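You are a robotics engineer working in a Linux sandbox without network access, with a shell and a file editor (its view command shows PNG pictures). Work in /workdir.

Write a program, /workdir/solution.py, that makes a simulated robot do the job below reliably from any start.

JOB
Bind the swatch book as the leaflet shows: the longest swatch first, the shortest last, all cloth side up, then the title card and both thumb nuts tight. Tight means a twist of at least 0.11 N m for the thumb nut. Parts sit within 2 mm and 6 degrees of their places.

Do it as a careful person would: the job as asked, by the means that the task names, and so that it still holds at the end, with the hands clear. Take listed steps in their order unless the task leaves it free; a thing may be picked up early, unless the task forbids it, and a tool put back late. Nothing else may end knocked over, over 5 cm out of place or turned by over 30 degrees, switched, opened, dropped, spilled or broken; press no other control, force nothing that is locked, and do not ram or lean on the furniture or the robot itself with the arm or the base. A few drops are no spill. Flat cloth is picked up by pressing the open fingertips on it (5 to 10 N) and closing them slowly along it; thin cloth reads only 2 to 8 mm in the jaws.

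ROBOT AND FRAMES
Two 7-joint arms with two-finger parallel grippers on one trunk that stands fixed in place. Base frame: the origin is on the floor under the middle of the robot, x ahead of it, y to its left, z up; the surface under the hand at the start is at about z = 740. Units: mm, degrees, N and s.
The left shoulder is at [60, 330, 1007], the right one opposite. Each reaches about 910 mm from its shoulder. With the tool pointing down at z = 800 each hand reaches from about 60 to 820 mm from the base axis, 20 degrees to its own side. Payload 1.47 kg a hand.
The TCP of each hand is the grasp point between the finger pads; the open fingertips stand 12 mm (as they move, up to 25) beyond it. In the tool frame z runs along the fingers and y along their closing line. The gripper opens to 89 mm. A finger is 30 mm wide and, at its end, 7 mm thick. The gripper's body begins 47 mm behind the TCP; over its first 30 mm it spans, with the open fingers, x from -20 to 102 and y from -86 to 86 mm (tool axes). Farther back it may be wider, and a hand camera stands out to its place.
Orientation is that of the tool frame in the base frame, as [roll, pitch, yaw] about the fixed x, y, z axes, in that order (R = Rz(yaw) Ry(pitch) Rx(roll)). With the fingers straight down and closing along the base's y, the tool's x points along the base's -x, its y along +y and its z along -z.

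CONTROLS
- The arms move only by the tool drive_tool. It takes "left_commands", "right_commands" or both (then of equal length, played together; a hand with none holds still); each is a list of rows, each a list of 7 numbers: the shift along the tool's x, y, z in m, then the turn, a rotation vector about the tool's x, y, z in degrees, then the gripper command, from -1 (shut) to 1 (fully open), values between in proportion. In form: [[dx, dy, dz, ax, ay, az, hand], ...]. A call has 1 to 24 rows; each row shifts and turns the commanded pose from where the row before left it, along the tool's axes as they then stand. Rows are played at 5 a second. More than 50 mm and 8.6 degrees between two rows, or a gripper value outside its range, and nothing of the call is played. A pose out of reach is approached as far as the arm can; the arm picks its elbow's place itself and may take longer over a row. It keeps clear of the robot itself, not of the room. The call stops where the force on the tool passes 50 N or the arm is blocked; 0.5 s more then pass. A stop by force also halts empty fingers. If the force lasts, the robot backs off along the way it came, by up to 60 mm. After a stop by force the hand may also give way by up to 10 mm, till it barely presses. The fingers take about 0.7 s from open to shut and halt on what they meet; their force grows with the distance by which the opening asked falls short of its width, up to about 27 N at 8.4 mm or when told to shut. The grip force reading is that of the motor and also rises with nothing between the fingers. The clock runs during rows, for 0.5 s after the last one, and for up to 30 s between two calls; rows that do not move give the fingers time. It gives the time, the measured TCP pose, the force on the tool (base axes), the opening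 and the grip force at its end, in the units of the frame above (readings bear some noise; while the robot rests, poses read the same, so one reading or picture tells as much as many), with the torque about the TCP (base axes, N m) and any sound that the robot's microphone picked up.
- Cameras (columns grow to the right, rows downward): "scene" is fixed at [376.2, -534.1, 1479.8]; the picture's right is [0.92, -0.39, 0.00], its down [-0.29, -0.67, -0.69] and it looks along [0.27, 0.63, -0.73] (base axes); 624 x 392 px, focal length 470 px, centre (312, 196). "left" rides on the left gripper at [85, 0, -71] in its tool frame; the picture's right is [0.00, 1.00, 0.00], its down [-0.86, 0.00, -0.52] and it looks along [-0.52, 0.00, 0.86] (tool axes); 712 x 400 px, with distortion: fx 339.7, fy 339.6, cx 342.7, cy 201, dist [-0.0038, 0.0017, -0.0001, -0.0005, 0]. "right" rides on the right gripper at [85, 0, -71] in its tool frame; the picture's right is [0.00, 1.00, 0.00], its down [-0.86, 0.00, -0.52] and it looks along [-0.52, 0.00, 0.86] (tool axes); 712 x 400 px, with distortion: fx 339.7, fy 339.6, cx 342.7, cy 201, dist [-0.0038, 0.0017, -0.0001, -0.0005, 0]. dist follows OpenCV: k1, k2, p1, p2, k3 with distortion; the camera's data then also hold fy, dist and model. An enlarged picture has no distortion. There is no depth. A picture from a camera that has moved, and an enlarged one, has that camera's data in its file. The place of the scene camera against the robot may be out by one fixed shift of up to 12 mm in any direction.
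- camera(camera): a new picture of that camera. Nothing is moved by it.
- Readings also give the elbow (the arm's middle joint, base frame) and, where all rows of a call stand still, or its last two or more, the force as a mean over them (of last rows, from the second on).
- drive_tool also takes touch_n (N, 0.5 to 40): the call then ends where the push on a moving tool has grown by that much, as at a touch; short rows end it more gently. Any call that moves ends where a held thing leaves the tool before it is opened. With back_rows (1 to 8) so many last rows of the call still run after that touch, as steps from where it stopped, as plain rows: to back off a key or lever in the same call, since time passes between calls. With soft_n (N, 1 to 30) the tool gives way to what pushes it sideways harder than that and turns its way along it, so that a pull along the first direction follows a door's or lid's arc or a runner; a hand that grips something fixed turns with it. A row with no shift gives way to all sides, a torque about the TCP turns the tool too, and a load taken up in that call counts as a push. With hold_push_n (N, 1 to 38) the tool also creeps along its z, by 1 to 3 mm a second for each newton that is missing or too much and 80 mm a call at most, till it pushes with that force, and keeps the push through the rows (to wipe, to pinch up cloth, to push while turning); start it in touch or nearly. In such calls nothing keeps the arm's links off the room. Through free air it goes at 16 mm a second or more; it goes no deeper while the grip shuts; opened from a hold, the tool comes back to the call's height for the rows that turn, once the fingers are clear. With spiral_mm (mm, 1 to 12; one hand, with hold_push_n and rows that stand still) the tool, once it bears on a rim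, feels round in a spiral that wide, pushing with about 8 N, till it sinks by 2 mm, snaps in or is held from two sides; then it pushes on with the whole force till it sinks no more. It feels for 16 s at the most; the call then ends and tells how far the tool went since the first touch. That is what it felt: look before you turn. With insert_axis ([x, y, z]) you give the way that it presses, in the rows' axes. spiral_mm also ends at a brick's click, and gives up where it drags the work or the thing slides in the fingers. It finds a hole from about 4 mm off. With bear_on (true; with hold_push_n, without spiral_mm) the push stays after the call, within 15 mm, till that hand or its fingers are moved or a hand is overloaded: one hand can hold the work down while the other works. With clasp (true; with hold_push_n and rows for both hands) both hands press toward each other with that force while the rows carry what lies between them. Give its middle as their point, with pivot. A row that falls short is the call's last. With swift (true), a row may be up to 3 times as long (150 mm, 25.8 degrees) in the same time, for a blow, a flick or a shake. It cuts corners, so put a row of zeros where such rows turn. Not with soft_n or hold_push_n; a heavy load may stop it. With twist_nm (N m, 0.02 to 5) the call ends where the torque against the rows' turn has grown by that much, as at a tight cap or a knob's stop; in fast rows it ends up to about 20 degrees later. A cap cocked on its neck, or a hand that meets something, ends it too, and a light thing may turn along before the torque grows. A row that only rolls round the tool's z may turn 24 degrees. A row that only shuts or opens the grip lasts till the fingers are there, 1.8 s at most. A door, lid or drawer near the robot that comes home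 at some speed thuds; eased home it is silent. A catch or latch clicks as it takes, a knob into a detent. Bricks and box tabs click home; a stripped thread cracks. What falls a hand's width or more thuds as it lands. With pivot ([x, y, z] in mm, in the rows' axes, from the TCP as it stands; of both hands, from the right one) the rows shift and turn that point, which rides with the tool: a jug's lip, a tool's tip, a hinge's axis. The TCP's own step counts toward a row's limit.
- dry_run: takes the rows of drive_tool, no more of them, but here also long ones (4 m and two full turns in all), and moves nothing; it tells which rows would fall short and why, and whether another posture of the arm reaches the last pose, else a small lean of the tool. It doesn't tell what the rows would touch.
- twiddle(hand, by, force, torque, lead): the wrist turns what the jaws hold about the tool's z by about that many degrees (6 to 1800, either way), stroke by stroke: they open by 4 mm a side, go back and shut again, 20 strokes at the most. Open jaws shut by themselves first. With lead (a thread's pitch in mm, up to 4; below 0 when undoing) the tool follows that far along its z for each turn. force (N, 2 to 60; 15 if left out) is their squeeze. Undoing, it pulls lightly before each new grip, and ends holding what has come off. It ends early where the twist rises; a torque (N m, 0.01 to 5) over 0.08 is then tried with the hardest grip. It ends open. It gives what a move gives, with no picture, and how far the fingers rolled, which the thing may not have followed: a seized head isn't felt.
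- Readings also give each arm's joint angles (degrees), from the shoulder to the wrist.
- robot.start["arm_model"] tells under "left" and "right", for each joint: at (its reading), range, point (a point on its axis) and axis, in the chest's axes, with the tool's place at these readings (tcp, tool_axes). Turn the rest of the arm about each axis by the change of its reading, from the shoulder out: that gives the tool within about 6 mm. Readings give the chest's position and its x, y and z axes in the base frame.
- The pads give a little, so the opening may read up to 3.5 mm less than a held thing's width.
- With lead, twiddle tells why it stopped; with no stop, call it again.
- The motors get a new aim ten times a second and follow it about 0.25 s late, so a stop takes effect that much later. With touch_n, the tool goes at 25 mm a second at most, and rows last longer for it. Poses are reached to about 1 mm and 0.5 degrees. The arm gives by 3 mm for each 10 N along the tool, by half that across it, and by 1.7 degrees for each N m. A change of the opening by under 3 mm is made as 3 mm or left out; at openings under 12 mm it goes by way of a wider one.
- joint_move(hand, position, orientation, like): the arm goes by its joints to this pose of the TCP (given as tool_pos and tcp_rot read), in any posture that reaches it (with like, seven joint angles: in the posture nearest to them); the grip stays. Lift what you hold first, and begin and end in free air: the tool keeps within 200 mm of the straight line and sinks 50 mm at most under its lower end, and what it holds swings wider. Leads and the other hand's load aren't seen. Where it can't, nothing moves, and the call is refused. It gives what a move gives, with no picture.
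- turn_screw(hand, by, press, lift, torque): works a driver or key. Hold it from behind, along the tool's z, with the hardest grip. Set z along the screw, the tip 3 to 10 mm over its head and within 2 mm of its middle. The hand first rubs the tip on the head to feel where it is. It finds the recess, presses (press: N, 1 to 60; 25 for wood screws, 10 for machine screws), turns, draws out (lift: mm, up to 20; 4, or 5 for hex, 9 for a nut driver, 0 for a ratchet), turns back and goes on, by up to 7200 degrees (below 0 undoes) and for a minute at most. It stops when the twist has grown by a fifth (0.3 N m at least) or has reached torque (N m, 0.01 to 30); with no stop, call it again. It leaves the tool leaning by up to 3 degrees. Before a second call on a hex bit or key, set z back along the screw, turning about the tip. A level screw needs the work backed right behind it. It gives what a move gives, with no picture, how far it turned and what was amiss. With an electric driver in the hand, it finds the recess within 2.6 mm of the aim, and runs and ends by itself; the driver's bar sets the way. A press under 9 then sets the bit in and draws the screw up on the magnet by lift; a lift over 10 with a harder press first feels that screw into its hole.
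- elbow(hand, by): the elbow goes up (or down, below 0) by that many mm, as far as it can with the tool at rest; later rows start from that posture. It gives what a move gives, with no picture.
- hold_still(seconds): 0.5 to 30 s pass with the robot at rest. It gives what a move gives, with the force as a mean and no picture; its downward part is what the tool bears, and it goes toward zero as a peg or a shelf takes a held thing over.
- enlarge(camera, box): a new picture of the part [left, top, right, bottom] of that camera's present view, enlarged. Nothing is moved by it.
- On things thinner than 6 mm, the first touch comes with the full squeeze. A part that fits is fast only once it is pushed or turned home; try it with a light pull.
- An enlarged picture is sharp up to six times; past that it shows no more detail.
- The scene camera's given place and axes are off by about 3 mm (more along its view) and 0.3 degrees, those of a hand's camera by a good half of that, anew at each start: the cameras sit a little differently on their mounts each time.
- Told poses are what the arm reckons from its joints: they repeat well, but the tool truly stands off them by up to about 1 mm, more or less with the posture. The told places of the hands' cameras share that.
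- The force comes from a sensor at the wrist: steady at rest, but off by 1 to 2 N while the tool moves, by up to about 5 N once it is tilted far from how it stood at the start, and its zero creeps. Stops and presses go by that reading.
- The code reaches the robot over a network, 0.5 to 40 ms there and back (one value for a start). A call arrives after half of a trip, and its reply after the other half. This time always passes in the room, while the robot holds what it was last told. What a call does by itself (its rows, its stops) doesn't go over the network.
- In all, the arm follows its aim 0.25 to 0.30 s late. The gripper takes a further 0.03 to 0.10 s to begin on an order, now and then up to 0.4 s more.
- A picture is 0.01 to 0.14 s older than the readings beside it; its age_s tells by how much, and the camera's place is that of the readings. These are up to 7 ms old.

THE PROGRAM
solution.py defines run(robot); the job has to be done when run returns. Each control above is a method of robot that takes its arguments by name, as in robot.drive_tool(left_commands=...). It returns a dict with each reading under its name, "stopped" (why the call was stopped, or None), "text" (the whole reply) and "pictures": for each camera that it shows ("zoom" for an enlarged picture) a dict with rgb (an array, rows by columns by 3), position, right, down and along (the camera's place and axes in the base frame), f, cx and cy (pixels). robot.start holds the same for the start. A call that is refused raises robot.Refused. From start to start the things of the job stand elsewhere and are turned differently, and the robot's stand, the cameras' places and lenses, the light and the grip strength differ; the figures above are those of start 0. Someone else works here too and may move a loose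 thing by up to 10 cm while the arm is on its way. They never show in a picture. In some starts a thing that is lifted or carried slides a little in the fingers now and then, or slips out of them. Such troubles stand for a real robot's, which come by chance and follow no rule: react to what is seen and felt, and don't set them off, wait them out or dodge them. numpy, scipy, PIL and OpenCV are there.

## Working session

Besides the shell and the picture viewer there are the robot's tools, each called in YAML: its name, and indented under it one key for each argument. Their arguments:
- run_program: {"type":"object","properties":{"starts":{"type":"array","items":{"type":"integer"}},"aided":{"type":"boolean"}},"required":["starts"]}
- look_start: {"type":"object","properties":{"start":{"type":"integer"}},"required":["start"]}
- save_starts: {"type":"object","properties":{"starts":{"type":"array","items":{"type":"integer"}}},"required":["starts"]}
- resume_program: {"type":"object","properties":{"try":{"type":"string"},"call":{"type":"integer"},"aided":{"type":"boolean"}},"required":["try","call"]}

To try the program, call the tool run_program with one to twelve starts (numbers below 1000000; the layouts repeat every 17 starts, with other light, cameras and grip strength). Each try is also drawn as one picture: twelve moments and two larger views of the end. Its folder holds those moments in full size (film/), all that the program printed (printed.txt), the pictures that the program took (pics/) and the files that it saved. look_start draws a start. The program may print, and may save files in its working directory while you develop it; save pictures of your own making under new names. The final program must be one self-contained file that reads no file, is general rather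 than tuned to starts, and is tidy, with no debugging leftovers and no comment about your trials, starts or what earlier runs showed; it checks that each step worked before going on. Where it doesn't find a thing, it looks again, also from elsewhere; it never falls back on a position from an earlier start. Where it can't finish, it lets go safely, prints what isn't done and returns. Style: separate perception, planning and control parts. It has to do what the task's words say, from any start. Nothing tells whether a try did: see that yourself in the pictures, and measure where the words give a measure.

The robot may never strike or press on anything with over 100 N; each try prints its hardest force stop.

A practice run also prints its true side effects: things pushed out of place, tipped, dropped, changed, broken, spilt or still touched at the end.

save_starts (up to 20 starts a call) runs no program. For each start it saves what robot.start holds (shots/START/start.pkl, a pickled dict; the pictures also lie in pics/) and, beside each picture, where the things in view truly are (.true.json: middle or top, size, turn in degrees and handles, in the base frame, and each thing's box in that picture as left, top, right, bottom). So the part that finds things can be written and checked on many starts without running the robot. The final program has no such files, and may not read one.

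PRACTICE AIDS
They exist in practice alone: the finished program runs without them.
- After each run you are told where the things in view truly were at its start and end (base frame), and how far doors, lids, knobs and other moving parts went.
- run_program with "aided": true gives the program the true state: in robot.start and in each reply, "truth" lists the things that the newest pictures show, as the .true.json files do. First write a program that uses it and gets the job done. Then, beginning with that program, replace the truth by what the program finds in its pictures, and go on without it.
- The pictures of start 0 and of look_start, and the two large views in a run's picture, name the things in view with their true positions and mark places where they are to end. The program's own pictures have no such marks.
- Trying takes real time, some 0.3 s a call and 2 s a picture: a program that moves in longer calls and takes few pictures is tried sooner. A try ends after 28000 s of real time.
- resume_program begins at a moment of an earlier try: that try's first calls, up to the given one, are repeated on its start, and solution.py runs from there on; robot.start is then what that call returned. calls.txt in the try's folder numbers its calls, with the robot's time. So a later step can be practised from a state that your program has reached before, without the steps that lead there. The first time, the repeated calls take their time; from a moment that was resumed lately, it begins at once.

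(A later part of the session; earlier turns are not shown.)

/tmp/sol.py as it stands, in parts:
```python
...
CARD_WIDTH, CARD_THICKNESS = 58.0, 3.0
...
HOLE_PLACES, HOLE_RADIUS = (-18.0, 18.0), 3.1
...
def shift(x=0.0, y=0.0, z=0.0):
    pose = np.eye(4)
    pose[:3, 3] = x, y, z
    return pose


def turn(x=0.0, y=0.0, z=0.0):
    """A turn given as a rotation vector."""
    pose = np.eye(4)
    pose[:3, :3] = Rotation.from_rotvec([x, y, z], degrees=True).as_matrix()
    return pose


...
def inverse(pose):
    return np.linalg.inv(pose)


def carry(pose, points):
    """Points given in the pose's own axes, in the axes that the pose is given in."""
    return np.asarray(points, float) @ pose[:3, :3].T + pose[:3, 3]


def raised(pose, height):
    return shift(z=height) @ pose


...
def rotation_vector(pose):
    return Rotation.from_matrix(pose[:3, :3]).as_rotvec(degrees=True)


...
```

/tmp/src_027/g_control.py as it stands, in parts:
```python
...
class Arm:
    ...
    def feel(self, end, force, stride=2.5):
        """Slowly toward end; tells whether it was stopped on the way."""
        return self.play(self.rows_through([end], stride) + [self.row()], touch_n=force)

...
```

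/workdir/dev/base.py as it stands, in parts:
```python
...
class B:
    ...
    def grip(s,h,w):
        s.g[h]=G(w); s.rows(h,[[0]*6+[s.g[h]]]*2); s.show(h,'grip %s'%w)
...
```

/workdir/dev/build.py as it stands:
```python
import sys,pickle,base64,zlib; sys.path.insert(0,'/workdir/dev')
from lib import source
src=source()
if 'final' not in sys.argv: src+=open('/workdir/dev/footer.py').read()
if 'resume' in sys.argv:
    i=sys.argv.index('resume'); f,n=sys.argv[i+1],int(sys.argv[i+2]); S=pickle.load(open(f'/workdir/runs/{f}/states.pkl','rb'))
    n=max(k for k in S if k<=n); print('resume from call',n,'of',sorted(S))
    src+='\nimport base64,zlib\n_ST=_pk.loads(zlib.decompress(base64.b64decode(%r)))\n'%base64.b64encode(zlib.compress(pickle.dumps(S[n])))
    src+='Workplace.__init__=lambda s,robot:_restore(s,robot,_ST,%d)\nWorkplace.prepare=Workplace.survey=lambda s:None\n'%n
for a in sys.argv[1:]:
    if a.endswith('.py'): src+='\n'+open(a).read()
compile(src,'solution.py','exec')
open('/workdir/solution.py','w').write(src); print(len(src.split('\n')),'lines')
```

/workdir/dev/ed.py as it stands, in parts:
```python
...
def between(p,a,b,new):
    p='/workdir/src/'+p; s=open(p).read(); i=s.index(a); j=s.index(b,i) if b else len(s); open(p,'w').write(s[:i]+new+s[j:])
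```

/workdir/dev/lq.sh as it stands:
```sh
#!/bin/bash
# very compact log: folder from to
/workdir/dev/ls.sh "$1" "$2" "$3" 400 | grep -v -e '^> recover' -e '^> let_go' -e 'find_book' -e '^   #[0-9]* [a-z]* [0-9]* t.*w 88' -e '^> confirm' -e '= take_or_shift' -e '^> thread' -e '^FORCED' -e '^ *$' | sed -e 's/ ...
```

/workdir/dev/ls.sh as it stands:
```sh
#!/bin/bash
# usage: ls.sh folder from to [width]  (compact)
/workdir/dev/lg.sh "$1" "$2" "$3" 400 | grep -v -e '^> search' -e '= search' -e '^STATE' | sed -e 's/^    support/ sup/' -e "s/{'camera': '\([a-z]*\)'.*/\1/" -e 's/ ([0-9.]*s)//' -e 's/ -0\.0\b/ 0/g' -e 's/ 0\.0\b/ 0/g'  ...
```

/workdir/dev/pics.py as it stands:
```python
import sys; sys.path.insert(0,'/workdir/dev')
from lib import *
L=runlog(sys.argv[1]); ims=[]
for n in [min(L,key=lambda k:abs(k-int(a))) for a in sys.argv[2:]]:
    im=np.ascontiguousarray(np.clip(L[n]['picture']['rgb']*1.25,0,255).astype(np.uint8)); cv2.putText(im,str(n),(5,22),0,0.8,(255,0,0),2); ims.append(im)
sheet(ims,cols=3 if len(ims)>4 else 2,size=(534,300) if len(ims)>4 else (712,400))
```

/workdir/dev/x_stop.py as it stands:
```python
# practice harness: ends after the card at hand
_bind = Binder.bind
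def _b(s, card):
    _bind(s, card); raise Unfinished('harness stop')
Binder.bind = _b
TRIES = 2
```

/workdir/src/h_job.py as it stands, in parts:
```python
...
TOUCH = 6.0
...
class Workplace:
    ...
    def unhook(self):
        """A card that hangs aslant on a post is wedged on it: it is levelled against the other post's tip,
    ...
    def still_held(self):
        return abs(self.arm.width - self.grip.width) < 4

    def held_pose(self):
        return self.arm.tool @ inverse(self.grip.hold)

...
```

View /workdir/pics/m.png

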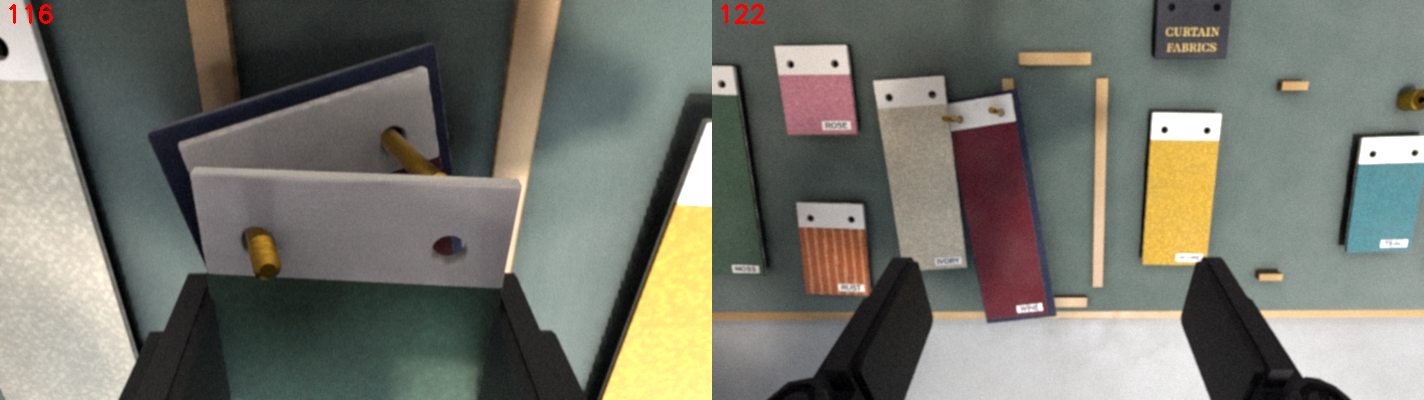

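```bash
cd /workdir && grep -n "#113\|#114 \|#118 " runs/030_start4/log.txt | cut -c1-600; grep -n "#98 " runs/028_start4/log.txt | cut -c1-600
```

```text
20:   #113 drive_tool left {'touch_n': 6.0} t167.3 [630.9, 189.8, 800.0] [174.7, -4.1, -11.0] F [0.3, -0.1, 0.7] w 57.9 q6 [40.5, 0.2] stopped in row 5 (left hand): the force on the tool changed by as much as was asked; the commanded pose now lies on the row's line, as far along as the tool got 
21:   #114 drive_tool left {'touch_n': 6.0} t168.9 [630.3, 189.0, 809.2] [-175.1, 0.3, -10.3] F [0.0, 0.3, -0.9] w 57.9 q6 [50.2, 10.8]  
34:   #118 drive_tool left {'touch_n': 3.0} t175.4 [636.4, 474.5, 788.1] [-174.9, 0.2, -0.8] F [-0.4, 0.3, 1.7] w 57.9 q6 [45.2, -10.3] stopped in row 3 (left hand): the force on the tool changed by as much as was asked; the commanded pose now lies on the row's line, as far along as the tool got 
261:   #98 drive_tool left {'touch_n': 12.0} t148.9 [616.2, 177.0, 810.0] [-171.8, -5.1, -3.0] F [0.3, 0.9, 8.3] w 18.9 q6 [45.2, 30.1] stopped in row 6 (left hand): the held thing left the tool; the commanded pose is now the measured one 
```

```bash
cd /workdir && python - <<'E'
import sys; sys.path.insert(0,'/workdir/dev')
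from ed import *
between('h_job.py','    def unhook(self):','    def still_held(self):','''    def unhook(self):
        """A card that hangs on one post and lies aslant on the other is wedged, and would lift the book.
        It is swung round that post and levelled onto both, and only then drawn off."""
        book, pose = self.scene.book, self.held_pose()
        for y in HOLE_PLACES:
            post, hole = book @ shift(y=y), carry(inverse(book) @ pose, (0, y, 0))
            askew = rotation_vector(book @ inverse(pose))[2]
            if np.hypot(hole[0], hole[1] - y) < 5 and hole[2] < 0 and abs(askew) < 30:
                swung = post @ turn(z=askew) @ inverse(post) @ pose
                for waypoint in (swung, raised(book, hole[2] / 2), raised(book, 3 * CARD_THICKNESS)):
                    self.arm.feel(waypoint @ self.grip.hold, 2 * TOUCH)
                return

''')
E
python dev/build.py resume 028_start4 107 dev/x_stop.py
```

```text
resume from call 107 of [24, 37, 55, 68, 83, 107, 121, 138, 144, 154, 165, 175, 184, 193]
2101 lines
```

resume_program:
  try: "028_start4"
  call: 107
  aided: true

```text
start 4: the program ran to its end; ended at 193 s after 28 calls; force stops 0; side effects: none; picture: runs/031_start4/film.png
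truly, at the start (base frame, mm): red swatch middle [584.0, -18.0, 758.0], turned -88.0 degrees; green swatch middle [592.0, 476.0, 758.0], turned -91.0 degrees; cream swatch middle [590.0, 294.0, 758.0], turned -89.0 degrees; blue swatch middle [578.0, -197.0, 758.0], turned -88.0 degrees; yellow swatch middle [576.0, 75.0, 758.0], turned -91.0 degrees; purple swatch middle [574.0, 564.0, 758.0], turned -89.0 degrees; teal swatch middle [572.0, -107.0, 758.0], turned -88.0 degrees; orange swatch middle [525.0, 385.0, 758.0], turned -91.0 degrees; pink swatch middle [663.0, 384.0, 758.0], turned -89.0 degrees; title card middle [712.0, 74.0, 758.0], turned -90.0 degrees; thumb nut middle [653.0, -118.0, 756.0], turned 166.0 degrees; thumb nut middle [667.0, -293.0, 747.0], turned 70.0 degrees; book back middle [578.0, 184.0, 770.0], turned -90.0 degrees; swatch work board middle [609.0, 184.0, 748.0], turned -90.0 degrees; swatch book leaflet middle [873.0, 170.0, 873.0], turned -90.0 degrees
truly, at the end (base frame, mm): red swatch middle [579.0, 181.0, 754.0], turned -88.0 degrees; green swatch middle [587.0, 184.0, 757.0], turned -90.0 degrees; cream swatch middle [590.0, 294.0, 758.0], turned -90.0 degrees; blue swatch middle [578.0, -197.0, 758.0], turned -88.0 degrees; yellow swatch middle [576.0, 75.0, 758.0], turned -91.0 degrees; purple swatch middle [574.0, 564.0, 758.0], turned -89.0 degrees; teal swatch middle [572.0, -107.0, 758.0], turned -88.0 degrees; orange swatch middle [524.0, 384.0, 758.0], turned -92.0 degrees; pink swatch middle [661.0, 381.0, 758.0], turned -90.0 degrees; title card middle [712.0, 74.0, 758.0], turned -90.0 degrees; thumb nut middle [653.0, -118.0, 756.0], turned 166.0 degrees; thumb nut middle [667.0, -293.0, 747.0], turned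 70.0 degrees
Not done, because harness stop. Left to do: bind the 166 mm swatch, bind the 150 mm swatch, bind the 134 mm swatch, bind the 118 mm swatch, bind the 102 mm swatch, bind the 86 mm swatch, bind the 70 mm swatch, bind the title card, make the right nut tight, make the left nut tight.
END 135 calls |
```

```bash
cd /workdir && dev/lq.sh 031_start4 107 136 170 | head -40; python dev/pics.py 031_start4 117 122 126 133
```

```text
#109 pic   = loc 9 -> <660.7 187.1 786.0|-21.9 -7.4 -10.4> sup 0.98
  = settled AS SEEN
> pick Grip(left tool<629.8 195.7 791.4|163.1 -7.4 -10.4> d9.0 o72 c1.2 goal<648.6 184.3 790.7|0.0 0 0>)
#110 L 3 [629.9 199.3 803.8] [163.1 -7.6 -10.4] F [-0.3 0.2 0.3] w 71.5  
#111 L feel6 [630.3 194.7 791.0] [163.3 -7.2 -10.4] F [-0.1 0.3 0.4] w 71.5  
#112 L 2 [630.1 194.7 791.3] [163.5 -7.2 -10.3] F [-0.2 0.1 0.5] w 57.9  
#113 L feel12 [632.3 189.5 792.5] [163.5 -7.2 1.0] F [-2.2 2.1 2.5] w 57.9  
#114 L feel12 [632.3 182.8 793.7] [-175.5 -0.2 -0.2] F [-0.1 0.3 0.3] w 57.9  
#115 L feel12 [633.1 183.7 809.8] [-175.2 0.2 -0.2] F [0.0 0.2 0] w 57.9  
#116 L 4 [604.9 182.8 811.7] [-174.5 0.2 0.3] F [0.0 0.3 0.2] w 57.9  
#117 pic   = loc 8 -> <635.1 183.8 802.6|-1.0 -0.6 -0.3> sup 0.89
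  = loc 5 -> <663.7 183.8 790.7|-0.0 0 -0.3> sup 0.93
#118 L 2 [633.5 183.0 812.4] [-173.5 0.7 0.2] F [-0.1 0.5 0.1] w 57.9  
#119 L 2 [632.7 182.2 806.9] [-173.5 0.7 0.2] F [0.0 0.4 0.2] w 57.9  
#120 L 2 [633.9 183.0 807.2] [-173.5 0.6 0.7] F [0.2 0.6 0] w 57.9  
#121 L 2 [633.1 182.1 807.0] [-173.3 1.0 0.2] F [0.0 0.2 -0.1] w 57.6  
#122 L 2 [633.8 183.1 807.2] [-173.5 0.6 0.2] F [-0.1 0.4 0] w 57.6  
#123 L feel12 [634.9 182.5 800.1] [-173.5 0.7 0.3] F [0.0 0.5 -0.3] w 57.6 STOP row 7 
#124 pic   = loc 3 -> <664.8 183.4 792.5|-0.2 -2.6 -0.4> sup 0.82
  = thread  -> False
#125 L 4 [604.7 183.0 812.5] [-173.5 1.0 0.7] F [0.0 0.3 0.2] w 57.6  
#126 pic   = loc 8 -> <634.5 184.2 804.7|-0.1 -2.2 0> sup 0.85
  = loc 5 -> <664.5 183.8 790.7|-0.0 0 -0.3> sup 0.97
#127 L 2 [635.2 182.5 811.9] [-173.5 3.0 0.2] F [-0.1 0.5 0.2] w 57.6  
#128 L 2 [635.0 182.9 806.5] [-173.2 3.4 0.7] F [0.1 0.3 0.3] w 57.6  
#129 L feel12 [634.5 182.4 783.1] [-173.5 3.0 0.2] F [0.1 0.5 0.4] w 57.6  
#130 pic   = loc 3 -> <664.4 183.4 774.5|-0.3 0.1 -0.4> sup 0.86
  = thread  -> True
#131 L 2 [634.6 182.4 783.2] [-173.5 3.0 0.2] F [0.1 0.5 0.4] w 72.0  
#132 L 2 [634.7 182.0 824.5] [-173.5 2.9 0.2] F [0.1 0.3 0.3] w 72.3  
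#133 pic   = loc 3 -> <664.8 184.1 759.5|0.1 0.3 0.2> sup 0.96
#135 joint_move L {'hand': 'left' 'position': [329.8 499.4 1000.1] 'orientation': [180.0 0 0] 'like': [0.0 15.0 0 115.0 0 50.0 0]} [330.1 499.3 999.9] [180.0 0.1 0] F [-0
Not done because harness stop. Left to do: bind the 166 mm swatch bind the 150 mm swatch bind the 134 mm swatch bind the 118 mm swatch bind the 102 mm swatch bind the 86 
```

View /workdir/pics/m.png

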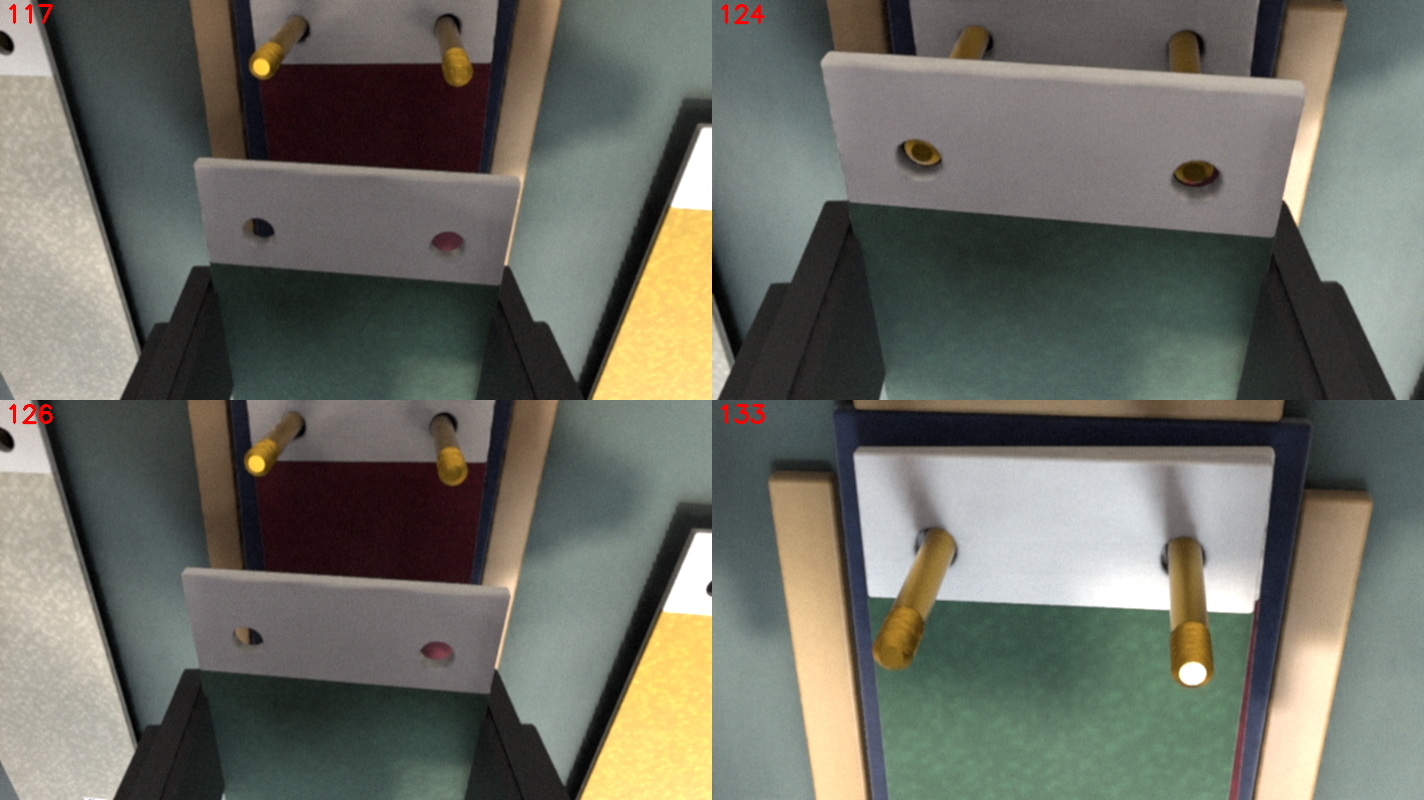

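```bash
cd /workdir && rm -rf /tmp/src_031 && cp -r src /tmp/src_031 && python dev/build.py final && awk 'length>120{print FILENAME": "FNR}' solution.py; grep -n -i "open(\|pickle\|truth\|TODO\|trial\|start [0-9]\|debug" solution.py; python -m pyflakes solution.py 2>&1 | head; tail -12 solution.py
```

```text
1970 lines
349:    def misses(trial):
350:        return ((found - view.project(carry(trial, points))) * normals).sum(1)
python3.13: No module named pyflakes
        loose = [side for side, y in zip(("right", "left"), HOLE_PLACES) if y not in self.scene.tight_posts]
        return [f"bind {card.name}" for card in self.scene.cards] + [f"make the {side} nut tight" for side in loose]


def run(robot):
    binder = Binder(robot)
    try:
        binder.work()
        print("The book is bound and both nuts are tight.")
    except (Unfinished, Mishap, robot.Refused) as trouble:
        binder.give_up()
        print(f"Not done, because {trouble}. Left to do: {', '.join(binder.left_to_do())}.")
```

run_program:
  starts: [102,103,104,105,106,107,108,109,110,111,112,113]

```text
start 102: the program ran to its end; ended at 759 s after 327 calls; force stops 0; side effects: none; picture: runs/032_start102/film.png
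truly, at the start (base frame, mm): red swatch middle [634.0, -68.0, 758.0], turned -88.0 degrees; green swatch middle [642.0, 426.0, 758.0], turned -91.0 degrees; cream swatch middle [640.0, 244.0, 758.0], turned -89.0 degrees; blue swatch middle [628.0, -247.0, 758.0], turned -88.0 degrees; yellow swatch middle [626.0, 25.0, 758.0], turned -91.0 degrees; purple swatch middle [624.0, 514.0, 758.0], turned -89.0 degrees; teal swatch middle [622.0, -157.0, 758.0], turned -88.0 degrees; orange swatch middle [575.0, 335.0, 758.0], turned -91.0 degrees; pink swatch middle [713.0, 334.0, 758.0], turned -89.0 degrees; title card middle [762.0, 24.0, 758.0], turned -90.0 degrees; thumb nut middle [750.0, -123.0, 756.0], turned -96.0 degrees; thumb nut middle [765.0, -22.0, 756.0], turned 91.0 degrees; book back middle [628.0, 134.0, 770.0], turned -90.0 degrees; swatch work board middle [659.0, 134.0, 748.0], turned -90.0 degrees
truly, at the end (base frame, mm): red swatch middle [629.0, 134.0, 754.0], turned -90.0 degrees; green swatch middle [637.0, 136.0, 757.0], turned -91.0 degrees; cream swatch middle [645.0, 134.0, 760.0], turned -90.0 degrees; blue swatch middle [653.0, 134.0, 763.0], turned -90.0 degrees; yellow swatch middle [660.0, 134.0, 766.0], turned -90.0 degrees; purple swatch middle [669.0, 134.0, 769.0], turned -90.0 degrees; teal swatch middle [677.0, 134.0, 772.0], turned -89.0 degrees; orange swatch middle [684.0, 134.0, 775.0], turned -90.0 degrees; pink swatch middle [693.0, 134.0, 778.0], turned -90.0 degrees; title card middle [701.0, 134.0, 781.0], turned -90.0 degrees; thumb nut middle [714.0, 152.0, 790.0], turned -52.0 degrees; thumb nut middle [714.0, 116.0, 790.0], turned 14.0 degrees
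Trying again: the left hand lost its load.
Trying again: the jaws missed a thumb nut.
Trying again: a thumb nut is no longer where it was.
Trying again: the left hand lost its load.
The book is bound and both nuts are tight.

start 103: the program ran to its end; ended at 637 s after 263 calls; force stops 0; side effects: none; picture: runs/032_start103/film.png
truly, at the start (base frame, mm): red swatch middle [584.0, -68.0, 758.0], turned -88.0 degrees; green swatch middle [592.0, 426.0, 758.0], turned -91.0 degrees; cream swatch middle [590.0, 244.0, 758.0], turned -89.0 degrees; blue swatch middle [578.0, -247.0, 758.0], turned -88.0 degrees; yellow swatch middle [576.0, 25.0, 758.0], turned -91.0 degrees; purple swatch middle [574.0, 514.0, 758.0], turned -89.0 degrees; teal swatch middle [572.0, -157.0, 758.0], turned -88.0 degrees; orange swatch middle [525.0, 335.0, 758.0], turned -91.0 degrees; pink swatch middle [663.0, 334.0, 758.0], turned -89.0 degrees; title card middle [712.0, 24.0, 758.0], turned -90.0 degrees; thumb nut middle [800.0, -172.0, 747.0], turned -8.0 degrees; thumb nut middle [716.0, -60.0, 756.0], turned -53.0 degrees; book back middle [578.0, 134.0, 770.0], turned -90.0 degrees; swatch work board middle [609.0, 134.0, 748.0], turned -90.0 degrees
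truly, at the end (base frame, mm): red swatch middle [579.0, 134.0, 754.0], turned -90.0 degrees; green swatch middle [586.0, 134.0, 757.0], turned -90.0 degrees; cream swatch middle [595.0, 134.0, 760.0], turned -90.0 degrees; blue swatch middle [603.0, 134.0, 763.0], turned -90.0 degrees; yellow swatch middle [611.0, 134.0, 766.0], turned -91.0 degrees; purple swatch middle [619.0, 134.0, 769.0], turned -90.0 degrees; teal swatch middle [627.0, 134.0, 772.0], turned -90.0 degrees; orange swatch middle [634.0, 134.0, 775.0], turned -90.0 degrees; pink swatch middle [643.0, 134.0, 778.0], turned -91.0 degrees; title card middle [652.0, 134.0, 781.0], turned -91.0 degrees; thumb nut middle [664.0, 152.0, 790.0], turned -133.0 degrees; thumb nut middle [664.0, 116.0, 790.0], turned -32.0 degrees
The book is bound and both nuts are tight.

start 104: the program ran to its end; ended at 738 s after 303 calls; force stops 0; side effects: none; picture: runs/032_start104/film.png
truly, at the start (base frame, mm): red swatch middle [584.0, -68.0, 758.0], turned -88.0 degrees; green swatch middle [592.0, 425.0, 758.0], turned -91.0 degrees; cream swatch middle [590.0, 244.0, 758.0], turned -90.0 degrees; blue swatch middle [578.0, -247.0, 758.0], turned -88.0 degrees; yellow swatch middle [576.0, 25.0, 758.0], turned -91.0 degrees; purple swatch middle [574.0, 514.0, 758.0], turned -90.0 degrees; teal swatch middle [572.0, -157.0, 758.0], turned -88.0 degrees; orange swatch middle [525.0, 335.0, 758.0], turned -91.0 degrees; pink swatch middle [663.0, 334.0, 758.0], turned -89.0 degrees; title card middle [712.0, 24.0, 758.0], turned -90.0 degrees; thumb nut middle [669.0, -289.0, 756.0], turned -101.0 degrees; thumb nut middle [587.0, -295.0, 756.0], turned -107.0 degrees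; book back middle [578.0, 134.0, 770.0], turned -90.0 degrees; swatch work board middle [609.0, 134.0, 748.0], turned -90.0 degrees
truly, at the end (base frame, mm): red swatch middle [578.0, 135.0, 754.0], turned -91.0 degrees; green swatch middle [586.0, 133.0, 757.0], turned -90.0 degrees; cream swatch middle [594.0, 133.0, 760.0], turned -90.0 degrees; blue swatch middle [602.0, 133.0, 763.0], turned -89.0 degrees; yellow swatch middle [610.0, 134.0, 766.0], turned -90.0 degrees; pink swatch middle [643.0, 133.0, 778.0], turned -90.0 degrees; title card middle [652.0, 134.0, 781.0], turned -90.0 degrees; thumb nut middle [664.0, 116.0, 790.0], turned -119.0 degrees; thumb nut middle [663.0, 152.0, 790.0], turned -106.0 degrees
Trying again: the right hand lost its load.
Trying again: the left hand lost its load.
The book is bound and both nuts are tight.

start 105: the program ran to its end; ended at 605 s after 236 calls; force stops 0; side effects: none; picture: runs/032_start105/film.png
truly, at the start (base frame, mm): red swatch middle [584.0, -18.0, 758.0], turned -88.0 degrees; green swatch middle [592.0, 476.0, 758.0], turned -91.0 degrees; cream swatch middle [590.0, 294.0, 758.0], turned -89.0 degrees; blue swatch middle [578.0, -197.0, 758.0], turned -88.0 degrees; yellow swatch middle [576.0, 75.0, 758.0], turned -91.0 degrees; purple swatch middle [574.0, 564.0, 758.0], turned -89.0 degrees; teal swatch middle [572.0, -107.0, 758.0], turned -88.0 degrees; orange swatch middle [525.0, 385.0, 758.0], turned -91.0 degrees; pink swatch middle [663.0, 384.0, 758.0], turned -89.0 degrees; title card middle [712.0, 74.0, 758.0], turned -90.0 degrees; thumb nut middle [709.0, 177.0, 756.0], turned -79.0 degrees; thumb nut middle [730.0, -141.0, 756.0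], turned 28.0 degrees; book back middle [578.0, 184.0, 770.0], turned -90.0 degrees; swatch work board middle [609.0, 184.0, 748.0], turned -90.0 degrees
truly, at the end (base frame, mm): red swatch middle [580.0, 184.0, 754.0], turned -90.0 degrees; pink swatch middle [643.0, 183.0, 778.0], turned -89.0 degrees; title card middle [651.0, 184.0, 781.0], turned -90.0 degrees; thumb nut middle [664.0, 166.0, 790.0], turned -120.0 degrees; thumb nut middle [664.0, 202.0, 790.0], turned 0.0 degrees
The book is bound and both nuts are tight.

start 106: the program ran to its end; ended at 630 s after 263 calls; force stops 0; side effects: none; picture: runs/032_start106/film.png
truly, at the start (base frame, mm): red swatch middle [584.0, -18.0, 758.0], turned -88.0 degrees; green swatch middle [592.0, 476.0, 758.0], turned -91.0 degrees; cream swatch middle [590.0, 294.0, 758.0], turned -89.0 degrees; blue swatch middle [578.0, -197.0, 758.0], turned -88.0 degrees; yellow swatch middle [576.0, 75.0, 758.0], turned -91.0 degrees; purple swatch middle [574.0, 564.0, 758.0], turned -89.0 degrees; teal swatch middle [572.0, -107.0, 758.0], turned -88.0 degrees; orange swatch middle [525.0, 385.0, 758.0], turned -91.0 degrees; pink swatch middle [663.0, 384.0, 758.0], turned -89.0 degrees; title card middle [712.0, 74.0, 758.0], turned -90.0 degrees; thumb nut middle [653.0, -118.0, 756.0], turned 166.0 degrees; thumb nut middle [667.0, -293.0, 747.0], turned 70.0 degrees; book back middle [578.0, 184.0, 770.0], turned -90.0 degrees; swatch work board middle [609.0, 184.0, 748.0], turned -90.0 degrees
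truly, at the end (base frame, mm): red swatch middle [579.0, 184.0, 754.0], turned -90.0 degrees; green swatch middle [587.0, 183.0, 757.0], turned -90.0 degrees; cream swatch middle [594.0, 184.0, 760.0], turned -90.0 degrees; blue swatch middle [602.0, 184.0, 763.0], turned -90.0 degrees; yellow swatch middle [610.0, 183.0, 766.0], turned -90.0 degrees; purple swatch middle [619.0, 184.0, 769.0], turned -90.0 degrees; teal swatch middle [627.0, 184.0, 772.0], turned -90.0 degrees; orange swatch middle [635.0, 184.0, 775.0], turned -90.0 degrees; pink swatch middle [642.0, 184.0, 778.0], turned -90.0 degrees; title card middle [652.0, 184.0, 781.0], turned -90.0 degrees; thumb nut middle [663.0, 166.0, 790.0], turned 137.0 degrees; thumb nut middle [663.0, 202.0, 790.0], turned 108.0 degrees
The book is bound and both nuts are tight.

start 107: the program ran to its end; ended at 594 s after 224 calls; force stops 0; side effects: none; picture: runs/032_start107/film.png
truly, at the start (base frame, mm): red swatch middle [584.0, 82.0, 758.0], turned -88.0 degrees; green swatch middle [592.0, 575.0, 758.0], turned -91.0 degrees; cream swatch middle [590.0, 394.0, 758.0], turned -90.0 degrees; blue swatch middle [578.0, -97.0, 758.0], turned -88.0 degrees; yellow swatch middle [576.0, 175.0, 758.0], turned -91.0 degrees; purple swatch middle [574.0, 664.0, 758.0], turned -90.0 degrees; teal swatch middle [572.0, -7.0, 758.0], turned -88.0 degrees; orange swatch middle [525.0, 485.0, 758.0], turned -91.0 degrees; pink swatch middle [663.0, 484.0, 758.0], turned -89.0 degrees; title card middle [712.0, 174.0, 758.0], turned -90.0 degrees; thumb nut middle [665.0, -17.0, 756.0], turned 27.0 degrees; thumb nut middle [450.0, 168.0, 756.0], turned -58.0 degrees; book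 back middle [578.0, 284.0, 770.0], turned -90.0 degrees; swatch work board middle [609.0, 284.0, 748.0], turned -90.0 degrees; swatch book leaflet middle [879.0, 273.0, 873.0], turned -89.0 degrees
truly, at the end (base frame, mm): red swatch middle [579.0, 285.0, 754.0], turned -90.0 degrees; green swatch middle [587.0, 285.0, 757.0], turned -90.0 degrees; cream swatch middle [595.0, 284.0, 760.0], turned -89.0 degrees; blue swatch middle [604.0, 285.0, 763.0], turned -90.0 degrees; yellow swatch middle [611.0, 284.0, 766.0], turned -90.0 degrees; purple swatch middle [619.0, 285.0, 769.0], turned -89.0 degrees; teal swatch middle [627.0, 285.0, 772.0], turned -90.0 degrees; orange swatch middle [635.0, 285.0, 775.0], turned -89.0 degrees; pink swatch middle [643.0, 285.0, 778.0], turned -89.0 degrees; title card middle [652.0, 285.0, 781.0], turned -90.0 degrees; thumb nut middle [664.0, 303.0, 790.0], turned 4.0 degrees; thumb nut middle [664.0, 267.0, 790.0], turned -4.0 degrees; book back middle [578.0, 284.0, 770.0], turned -90.0 degrees; swatch work board middle [609.0, 284.0, 748.0], turned -90.0 degrees
The book is bound and both nuts are tight.

start 108: the program ran to its end; ended at 685 s after 281 calls; force stops 0; side effects: none; picture: runs/032_start108/film.png
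truly, at the start (base frame, mm): red swatch middle [584.0, -118.0, 758.0], turned -88.0 degrees; green swatch middle [592.0, 376.0, 758.0], turned -91.0 degrees; cream swatch middle [590.0, 194.0, 758.0], turned -89.0 degrees; blue swatch middle [578.0, -297.0, 758.0], turned -88.0 degrees; yellow swatch middle [576.0, -25.0, 758.0], turned -91.0 degrees; purple swatch middle [574.0, 464.0, 758.0], turned -89.0 degrees; teal swatch middle [572.0, -207.0, 758.0], turned -88.0 degrees; orange swatch middle [525.0, 285.0, 758.0], turned -91.0 degrees; pink swatch middle [663.0, 284.0, 758.0], turned -89.0 degrees; title card middle [712.0, -26.0, 758.0], turned -90.0 degrees; thumb nut middle [664.0, -329.0, 756.0], turned 87.0 degrees; thumb nut middle [742.0, -263.0, 756.0], turned 58.0 degrees; book back middle [578.0, 84.0, 770.0], turned -90.0 degrees; swatch work board middle [609.0, 84.0, 748.0], turned -90.0 degrees
truly, at the end (base frame, mm): red swatch middle [579.0, 84.0, 754.0], turned -90.0 degrees; green swatch middle [587.0, 83.0, 757.0], turned -90.0 degrees; cream swatch middle [595.0, 84.0, 760.0], turned -90.0 degrees; blue swatch middle [603.0, 84.0, 763.0], turned -91.0 degrees; yellow swatch middle [611.0, 84.0, 766.0], turned -91.0 degrees; purple swatch middle [619.0, 84.0, 769.0], turned -91.0 degrees; teal swatch middle [627.0, 84.0, 772.0], turned -89.0 degrees; orange swatch middle [635.0, 83.0, 775.0], turned -89.0 degrees; pink swatch middle [643.0, 84.0, 778.0], turned -91.0 degrees; title card middle [652.0, 84.0, 781.0], turned -90.0 degrees; thumb nut middle [664.0, 102.0, 790.0], turned 106.0 degrees; thumb nut middle [664.0, 66.0, 790.0], turned 66.0 degrees
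The book is bound and both nuts are tight.

start 109: the program ran to its end; ended at 625 s after 297 calls; force stops 0; side effects: none; picture: runs/032_start109/film.png
truly, at the start (base frame, mm): red swatch middle [634.0, -18.0, 758.0], turned -88.0 degrees; green swatch middle [642.0, 476.0, 758.0], turned -91.0 degrees; cream swatch middle [640.0, 294.0, 758.0], turned -89.0 degrees; blue swatch middle [628.0, -197.0, 758.0], turned -88.0 degrees; yellow swatch middle [626.0, 75.0, 758.0], turned -91.0 degrees; purple swatch middle [624.0, 564.0, 758.0], turned -89.0 degrees; teal swatch middle [622.0, -107.0, 758.0], turned -88.0 degrees; orange swatch middle [575.0, 385.0, 758.0], turned -91.0 degrees; pink swatch middle [713.0, 384.0, 758.0], turned -89.0 degrees; title card middle [762.0, 74.0, 758.0], turned -90.0 degrees; thumb nut middle [480.0, 20.0, 748.0], turned 96.0 degrees; thumb nut middle [769.0, -86.0, 756.0], turned 36.0 degrees; book back middle [628.0, 184.0, 770.0], turned -90.0 degrees; swatch work board middle [659.0, 184.0, 748.0], turned -90.0 degrees
truly, at the end (base frame, mm): red swatch middle [628.0, 184.0, 754.0], turned -90.0 degrees; green swatch middle [636.0, 185.0, 757.0], turned -90.0 degrees; cream swatch middle [644.0, 184.0, 760.0], turned -90.0 degrees; blue swatch middle [653.0, 184.0, 763.0], turned -89.0 degrees; yellow swatch middle [660.0, 184.0, 766.0], turned -89.0 degrees; purple swatch middle [668.0, 184.0, 769.0], turned -89.0 degrees; teal swatch middle [676.0, 183.0, 772.0], turned -89.0 degrees; orange swatch middle [684.0, 184.0, 775.0], turned -89.0 degrees; pink swatch middle [692.0, 184.0, 778.0], turned -88.0 degrees; title card middle [702.0, 185.0, 781.0], turned -90.0 degrees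; thumb nut middle [480.0, 20.0, 748.0], turned 96.0 degrees; thumb nut middle [714.0, 167.0, 790.0], turned -13.0 degrees
Trying again: a thumb nut is no longer where it was.
Trying again: a thumb nut is no longer where it was.
Trying again: a thumb nut is no longer where it was.
Trying again: a thumb nut is no longer where it was.
Trying again: a thumb nut is no longer where it was.
Trying again: a thumb nut is no longer where it was.
Trying again: a thumb nut is no longer where it was.
Trying again: a thumb nut is no longer where it was.
Trying again: a thumb nut is no longer where it was.
Trying again: a thumb nut is no longer where it was.
Trying again: a thumb nut is no longer where it was.
Trying again: a thumb nut is no longer where it was.
Not done, because a thumb nut is no longer where it was. Left to do: make the left nut tight.

start 110: the program ran to its end; ended at 653 s after 269 calls; force stops 0; side effects: none; picture: runs/032_start110/film.png
truly, at the start (base frame, mm): red swatch middle [584.0, -18.0, 758.0], turned -88.0 degrees; green swatch middle [592.0, 476.0, 758.0], turned -91.0 degrees; cream swatch middle [590.0, 294.0, 758.0], turned -89.0 degrees; blue swatch middle [578.0, -197.0, 758.0], turned -88.0 degrees; yellow swatch middle [576.0, 75.0, 758.0], turned -91.0 degrees; purple swatch middle [574.0, 564.0, 758.0], turned -89.0 degrees; teal swatch middle [572.0, -107.0, 758.0], turned -88.0 degrees; orange swatch middle [525.0, 385.0, 758.0], turned -91.0 degrees; pink swatch middle [663.0, 384.0, 758.0], turned -89.0 degrees; title card middle [712.0, 74.0, 758.0], turned -90.0 degrees; thumb nut middle [475.0, -286.0, 747.0], turned 96.0 degrees; thumb nut middle [569.0, -294.0, 747.0], turned 139.0 degrees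; book back middle [578.0, 184.0, 770.0], turned -90.0 degrees; swatch work board middle [609.0, 184.0, 748.0], turned -90.0 degrees
truly, at the end (base frame, mm): orange swatch middle [634.0, 184.0, 775.0], turned -89.0 degrees; pink swatch middle [642.0, 184.0, 778.0], turned -90.0 degrees; title card middle [652.0, 184.0, 781.0], turned -90.0 degrees; thumb nut middle [664.0, 202.0, 790.0], turned 146.0 degrees; thumb nut middle [664.0, 166.0, 790.0], turned 159.0 degrees
The book is bound and both nuts are tight.

start 111: the program ran to its end; ended at 654 s after 256 calls; force stops 0; side effects: none; picture: runs/032_start111/film.png
truly, at the start (base frame, mm): red swatch middle [684.0, 32.0, 758.0], turned -88.0 degrees; green swatch middle [692.0, 526.0, 758.0], turned -91.0 degrees; cream swatch middle [690.0, 344.0, 758.0], turned -89.0 degrees; blue swatch middle [678.0, -147.0, 758.0], turned -88.0 degrees; yellow swatch middle [676.0, 125.0, 758.0], turned -91.0 degrees; purple swatch middle [674.0, 614.0, 758.0], turned -89.0 degrees; teal swatch middle [672.0, -57.0, 758.0], turned -88.0 degrees; orange swatch middle [625.0, 435.0, 758.0], turned -91.0 degrees; pink swatch middle [763.0, 434.0, 758.0], turned -89.0 degrees; title card middle [812.0, 124.0, 758.0], turned -90.0 degrees; thumb nut middle [579.0, -283.0, 747.0], turned 169.0 degrees; thumb nut middle [810.0, -140.0, 756.0], turned -93.0 degrees; book back middle [678.0, 234.0, 770.0], turned -90.0 degrees
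truly, at the end (base frame, mm): red swatch middle [679.0, 236.0, 754.0], turned -90.0 degrees; green swatch middle [687.0, 235.0, 757.0], turned -90.0 degrees; cream swatch middle [695.0, 235.0, 760.0], turned -90.0 degrees; blue swatch middle [703.0, 234.0, 763.0], turned -89.0 degrees; yellow swatch middle [711.0, 235.0, 766.0], turned -90.0 degrees; purple swatch middle [718.0, 235.0, 769.0], turned -89.0 degrees; teal swatch middle [726.0, 235.0, 772.0], turned -90.0 degrees; orange swatch middle [735.0, 235.0, 775.0], turned -89.0 degrees; pink swatch middle [743.0, 235.0, 778.0], turned -90.0 degrees; title card middle [752.0, 235.0, 781.0], turned -90.0 degrees; thumb nut middle [764.0, 253.0, 790.0], turned -158.0 degrees; thumb nut middle [764.0, 217.0, 790.0], turned -120.0 degrees
The book is bound and both nuts are tight.

start 112: the program ran to its end; ended at 623 s after 248 calls; force stops 0; side effects: none; picture: runs/032_start112/film.png
truly, at the start (base frame, mm): red swatch middle [584.0, -18.0, 758.0], turned -88.0 degrees; green swatch middle [592.0, 476.0, 758.0], turned -91.0 degrees; cream swatch middle [590.0, 294.0, 758.0], turned -89.0 degrees; blue swatch middle [578.0, -197.0, 758.0], turned -88.0 degrees; yellow swatch middle [576.0, 75.0, 758.0], turned -91.0 degrees; purple swatch middle [574.0, 564.0, 758.0], turned -89.0 degrees; teal swatch middle [572.0, -107.0, 758.0], turned -88.0 degrees; orange swatch middle [525.0, 385.0, 758.0], turned -91.0 degrees; pink swatch middle [663.0, 384.0, 758.0], turned -89.0 degrees; title card middle [712.0, 74.0, 758.0], turned -90.0 degrees; thumb nut middle [639.0, -120.0, 756.0], turned -89.0 degrees; thumb nut middle [765.0, -160.0, 756.0], turned -10.0 degrees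; book back middle [578.0, 184.0, 770.0], turned -90.0 degrees; swatch work board middle [609.0, 184.0, 748.0], turned -90.0 degrees
truly, at the end (base frame, mm): red swatch middle [579.0, 184.0, 754.0], turned -90.0 degrees; green swatch middle [587.0, 184.0, 757.0], turned -90.0 degrees; cream swatch middle [595.0, 184.0, 760.0], turned -90.0 degrees; blue swatch middle [603.0, 184.0, 763.0], turned -90.0 degrees; yellow swatch middle [610.0, 183.0, 766.0], turned -90.0 degrees; purple swatch middle [618.0, 183.0, 769.0], turned -89.0 degrees; teal swatch middle [627.0, 184.0, 772.0], turned -89.0 degrees; orange swatch middle [634.0, 184.0, 775.0], turned -89.0 degrees; pink swatch middle [643.0, 183.0, 778.0], turned -88.0 degrees; title card middle [651.0, 184.0, 781.0], turned -90.0 degrees; thumb nut middle [664.0, 166.0, 790.0], turned -90.0 degrees; thumb nut middle [664.0, 202.0, 790.0], turned -33.0 degrees
The book is bound and both nuts are tight.

start 113: the program ran to its end; ended at 659 s after 267 calls; force stops 0; side effects: none; picture: runs/032_start113/film.png
truly, at the start (base frame, mm): red swatch middle [584.0, -18.0, 758.0], turned -88.0 degrees; green swatch middle [592.0, 476.0, 758.0], turned -91.0 degrees; cream swatch middle [590.0, 294.0, 758.0], turned -89.0 degrees; blue swatch middle [578.0, -197.0, 758.0], turned -88.0 degrees; yellow swatch middle [576.0, 75.0, 758.0], turned -91.0 degrees; purple swatch middle [574.0, 564.0, 758.0], turned -89.0 degrees; teal swatch middle [572.0, -107.0, 758.0], turned -88.0 degrees; orange swatch middle [525.0, 385.0, 758.0], turned -91.0 degrees; pink swatch middle [663.0, 384.0, 758.0], turned -89.0 degrees; title card middle [712.0, 74.0, 758.0], turned -90.0 degrees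; thumb nut middle [747.0, -141.0, 756.0], turned -70.0 degrees; thumb nut middle [817.0, -147.0, 747.0], turned -62.0 degrees; book back middle [578.0, 184.0, 770.0], turned -90.0 degrees; swatch work board middle [609.0, 184.0, 748.0], turned -90.0 degrees; swatch book leaflet middle [877.0, 169.0, 873.0], turned -89.0 degrees
truly, at the end (base frame, mm): red swatch middle [578.0, 184.0, 754.0], turned -90.0 degrees; green swatch middle [586.0, 185.0, 757.0], turned -91.0 degrees; cream swatch middle [595.0, 185.0, 760.0], turned -90.0 degrees; blue swatch middle [602.0, 185.0, 763.0], turned -90.0 degrees; yellow swatch middle [611.0, 185.0, 766.0], turned -91.0 degrees; purple swatch middle [618.0, 185.0, 769.0], turned -91.0 degrees; teal swatch middle [626.0, 185.0, 772.0], turned -91.0 degrees; orange swatch middle [635.0, 185.0, 775.0], turned -92.0 degrees; pink swatch middle [642.0, 185.0, 778.0], turned -91.0 degrees; title card middle [652.0, 185.0, 781.0], turned -91.0 degrees; thumb nut middle [664.0, 167.0, 790.0], turned -92.0 degrees; thumb nut middle [663.0, 203.0, 790.0], turned -133.0 degrees
The book is bound and both nuts are tight.
```

```bash
cd /workdir && ls runs/032_start109 && ls runs/032_start109/pics | tail -40 | tr '\n' ' ' && tail -75 runs/032_start109/calls.txt | awk '{printf "%s:%s ",$1,$4}'
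```

```text
calls.txt
film
film.png
pics
printed.txt
solution.py
286_left.json 286_left.png 288_left.json 288_left.png 291_left.json 291_left.png 293_left.json 293_left.png 296_left.json 296_left.png 299_left.json 299_left.png 301_left.json 301_left.png 304_left.json 304_left.png 307_left.json 307_left.png 309_left.json 309_left.png 312_left.json 312_left.png 314_left.json 314_left.png 316_left.json 316_left.png 319_left.json 319_left.png 322_left.json 322_left.png 324_left.json 324_left.png 328_left.json 328_left.png 331_left.json 331_left.png 333_left.json 333_left.png 337_left.json 337_left.png 223:camera 224:drive_tool 225:joint_move 226:drive_tool 227:camera 228:drive_tool 229:drive_tool 230:camera 231:drive_tool 232:camera 233:drive_tool 234:joint_move 235:drive_tool 236:camera 237:drive_tool 238:camera 239:drive_tool 240:camera 241:drive_tool 242:drive_tool 243:camera 244:drive_tool 245:drive_tool 246:camera 247:drive_tool 248:camera 249:drive_tool 250:camera 251:drive_tool 252:camera 253:drive_tool 254:camera 255:drive_tool 256:drive_tool 257:camera 258:drive_tool 259:drive_tool 260:camera 261:drive_tool 262:camera 263:drive_tool 264:drive_tool 265:camera 266:drive_tool 267:camera 268:drive_tool 269:camera 270:drive_tool 271:drive_tool 272:camera 273:drive_tool 274:camera 275:drive_tool 276:camera 277:drive_tool 278:drive_tool 279:camera 280:drive_tool 281:camera 282:drive_tool 283:camera 284:drive_tool 285:joint_move 286:drive_tool 287:camera 288:drive_tool 289:drive_tool 290:camera 291:drive_tool 292:camera 293:drive_tool 294:drive_tool 295:camera 296:drive_tool 297:joint_move 
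```

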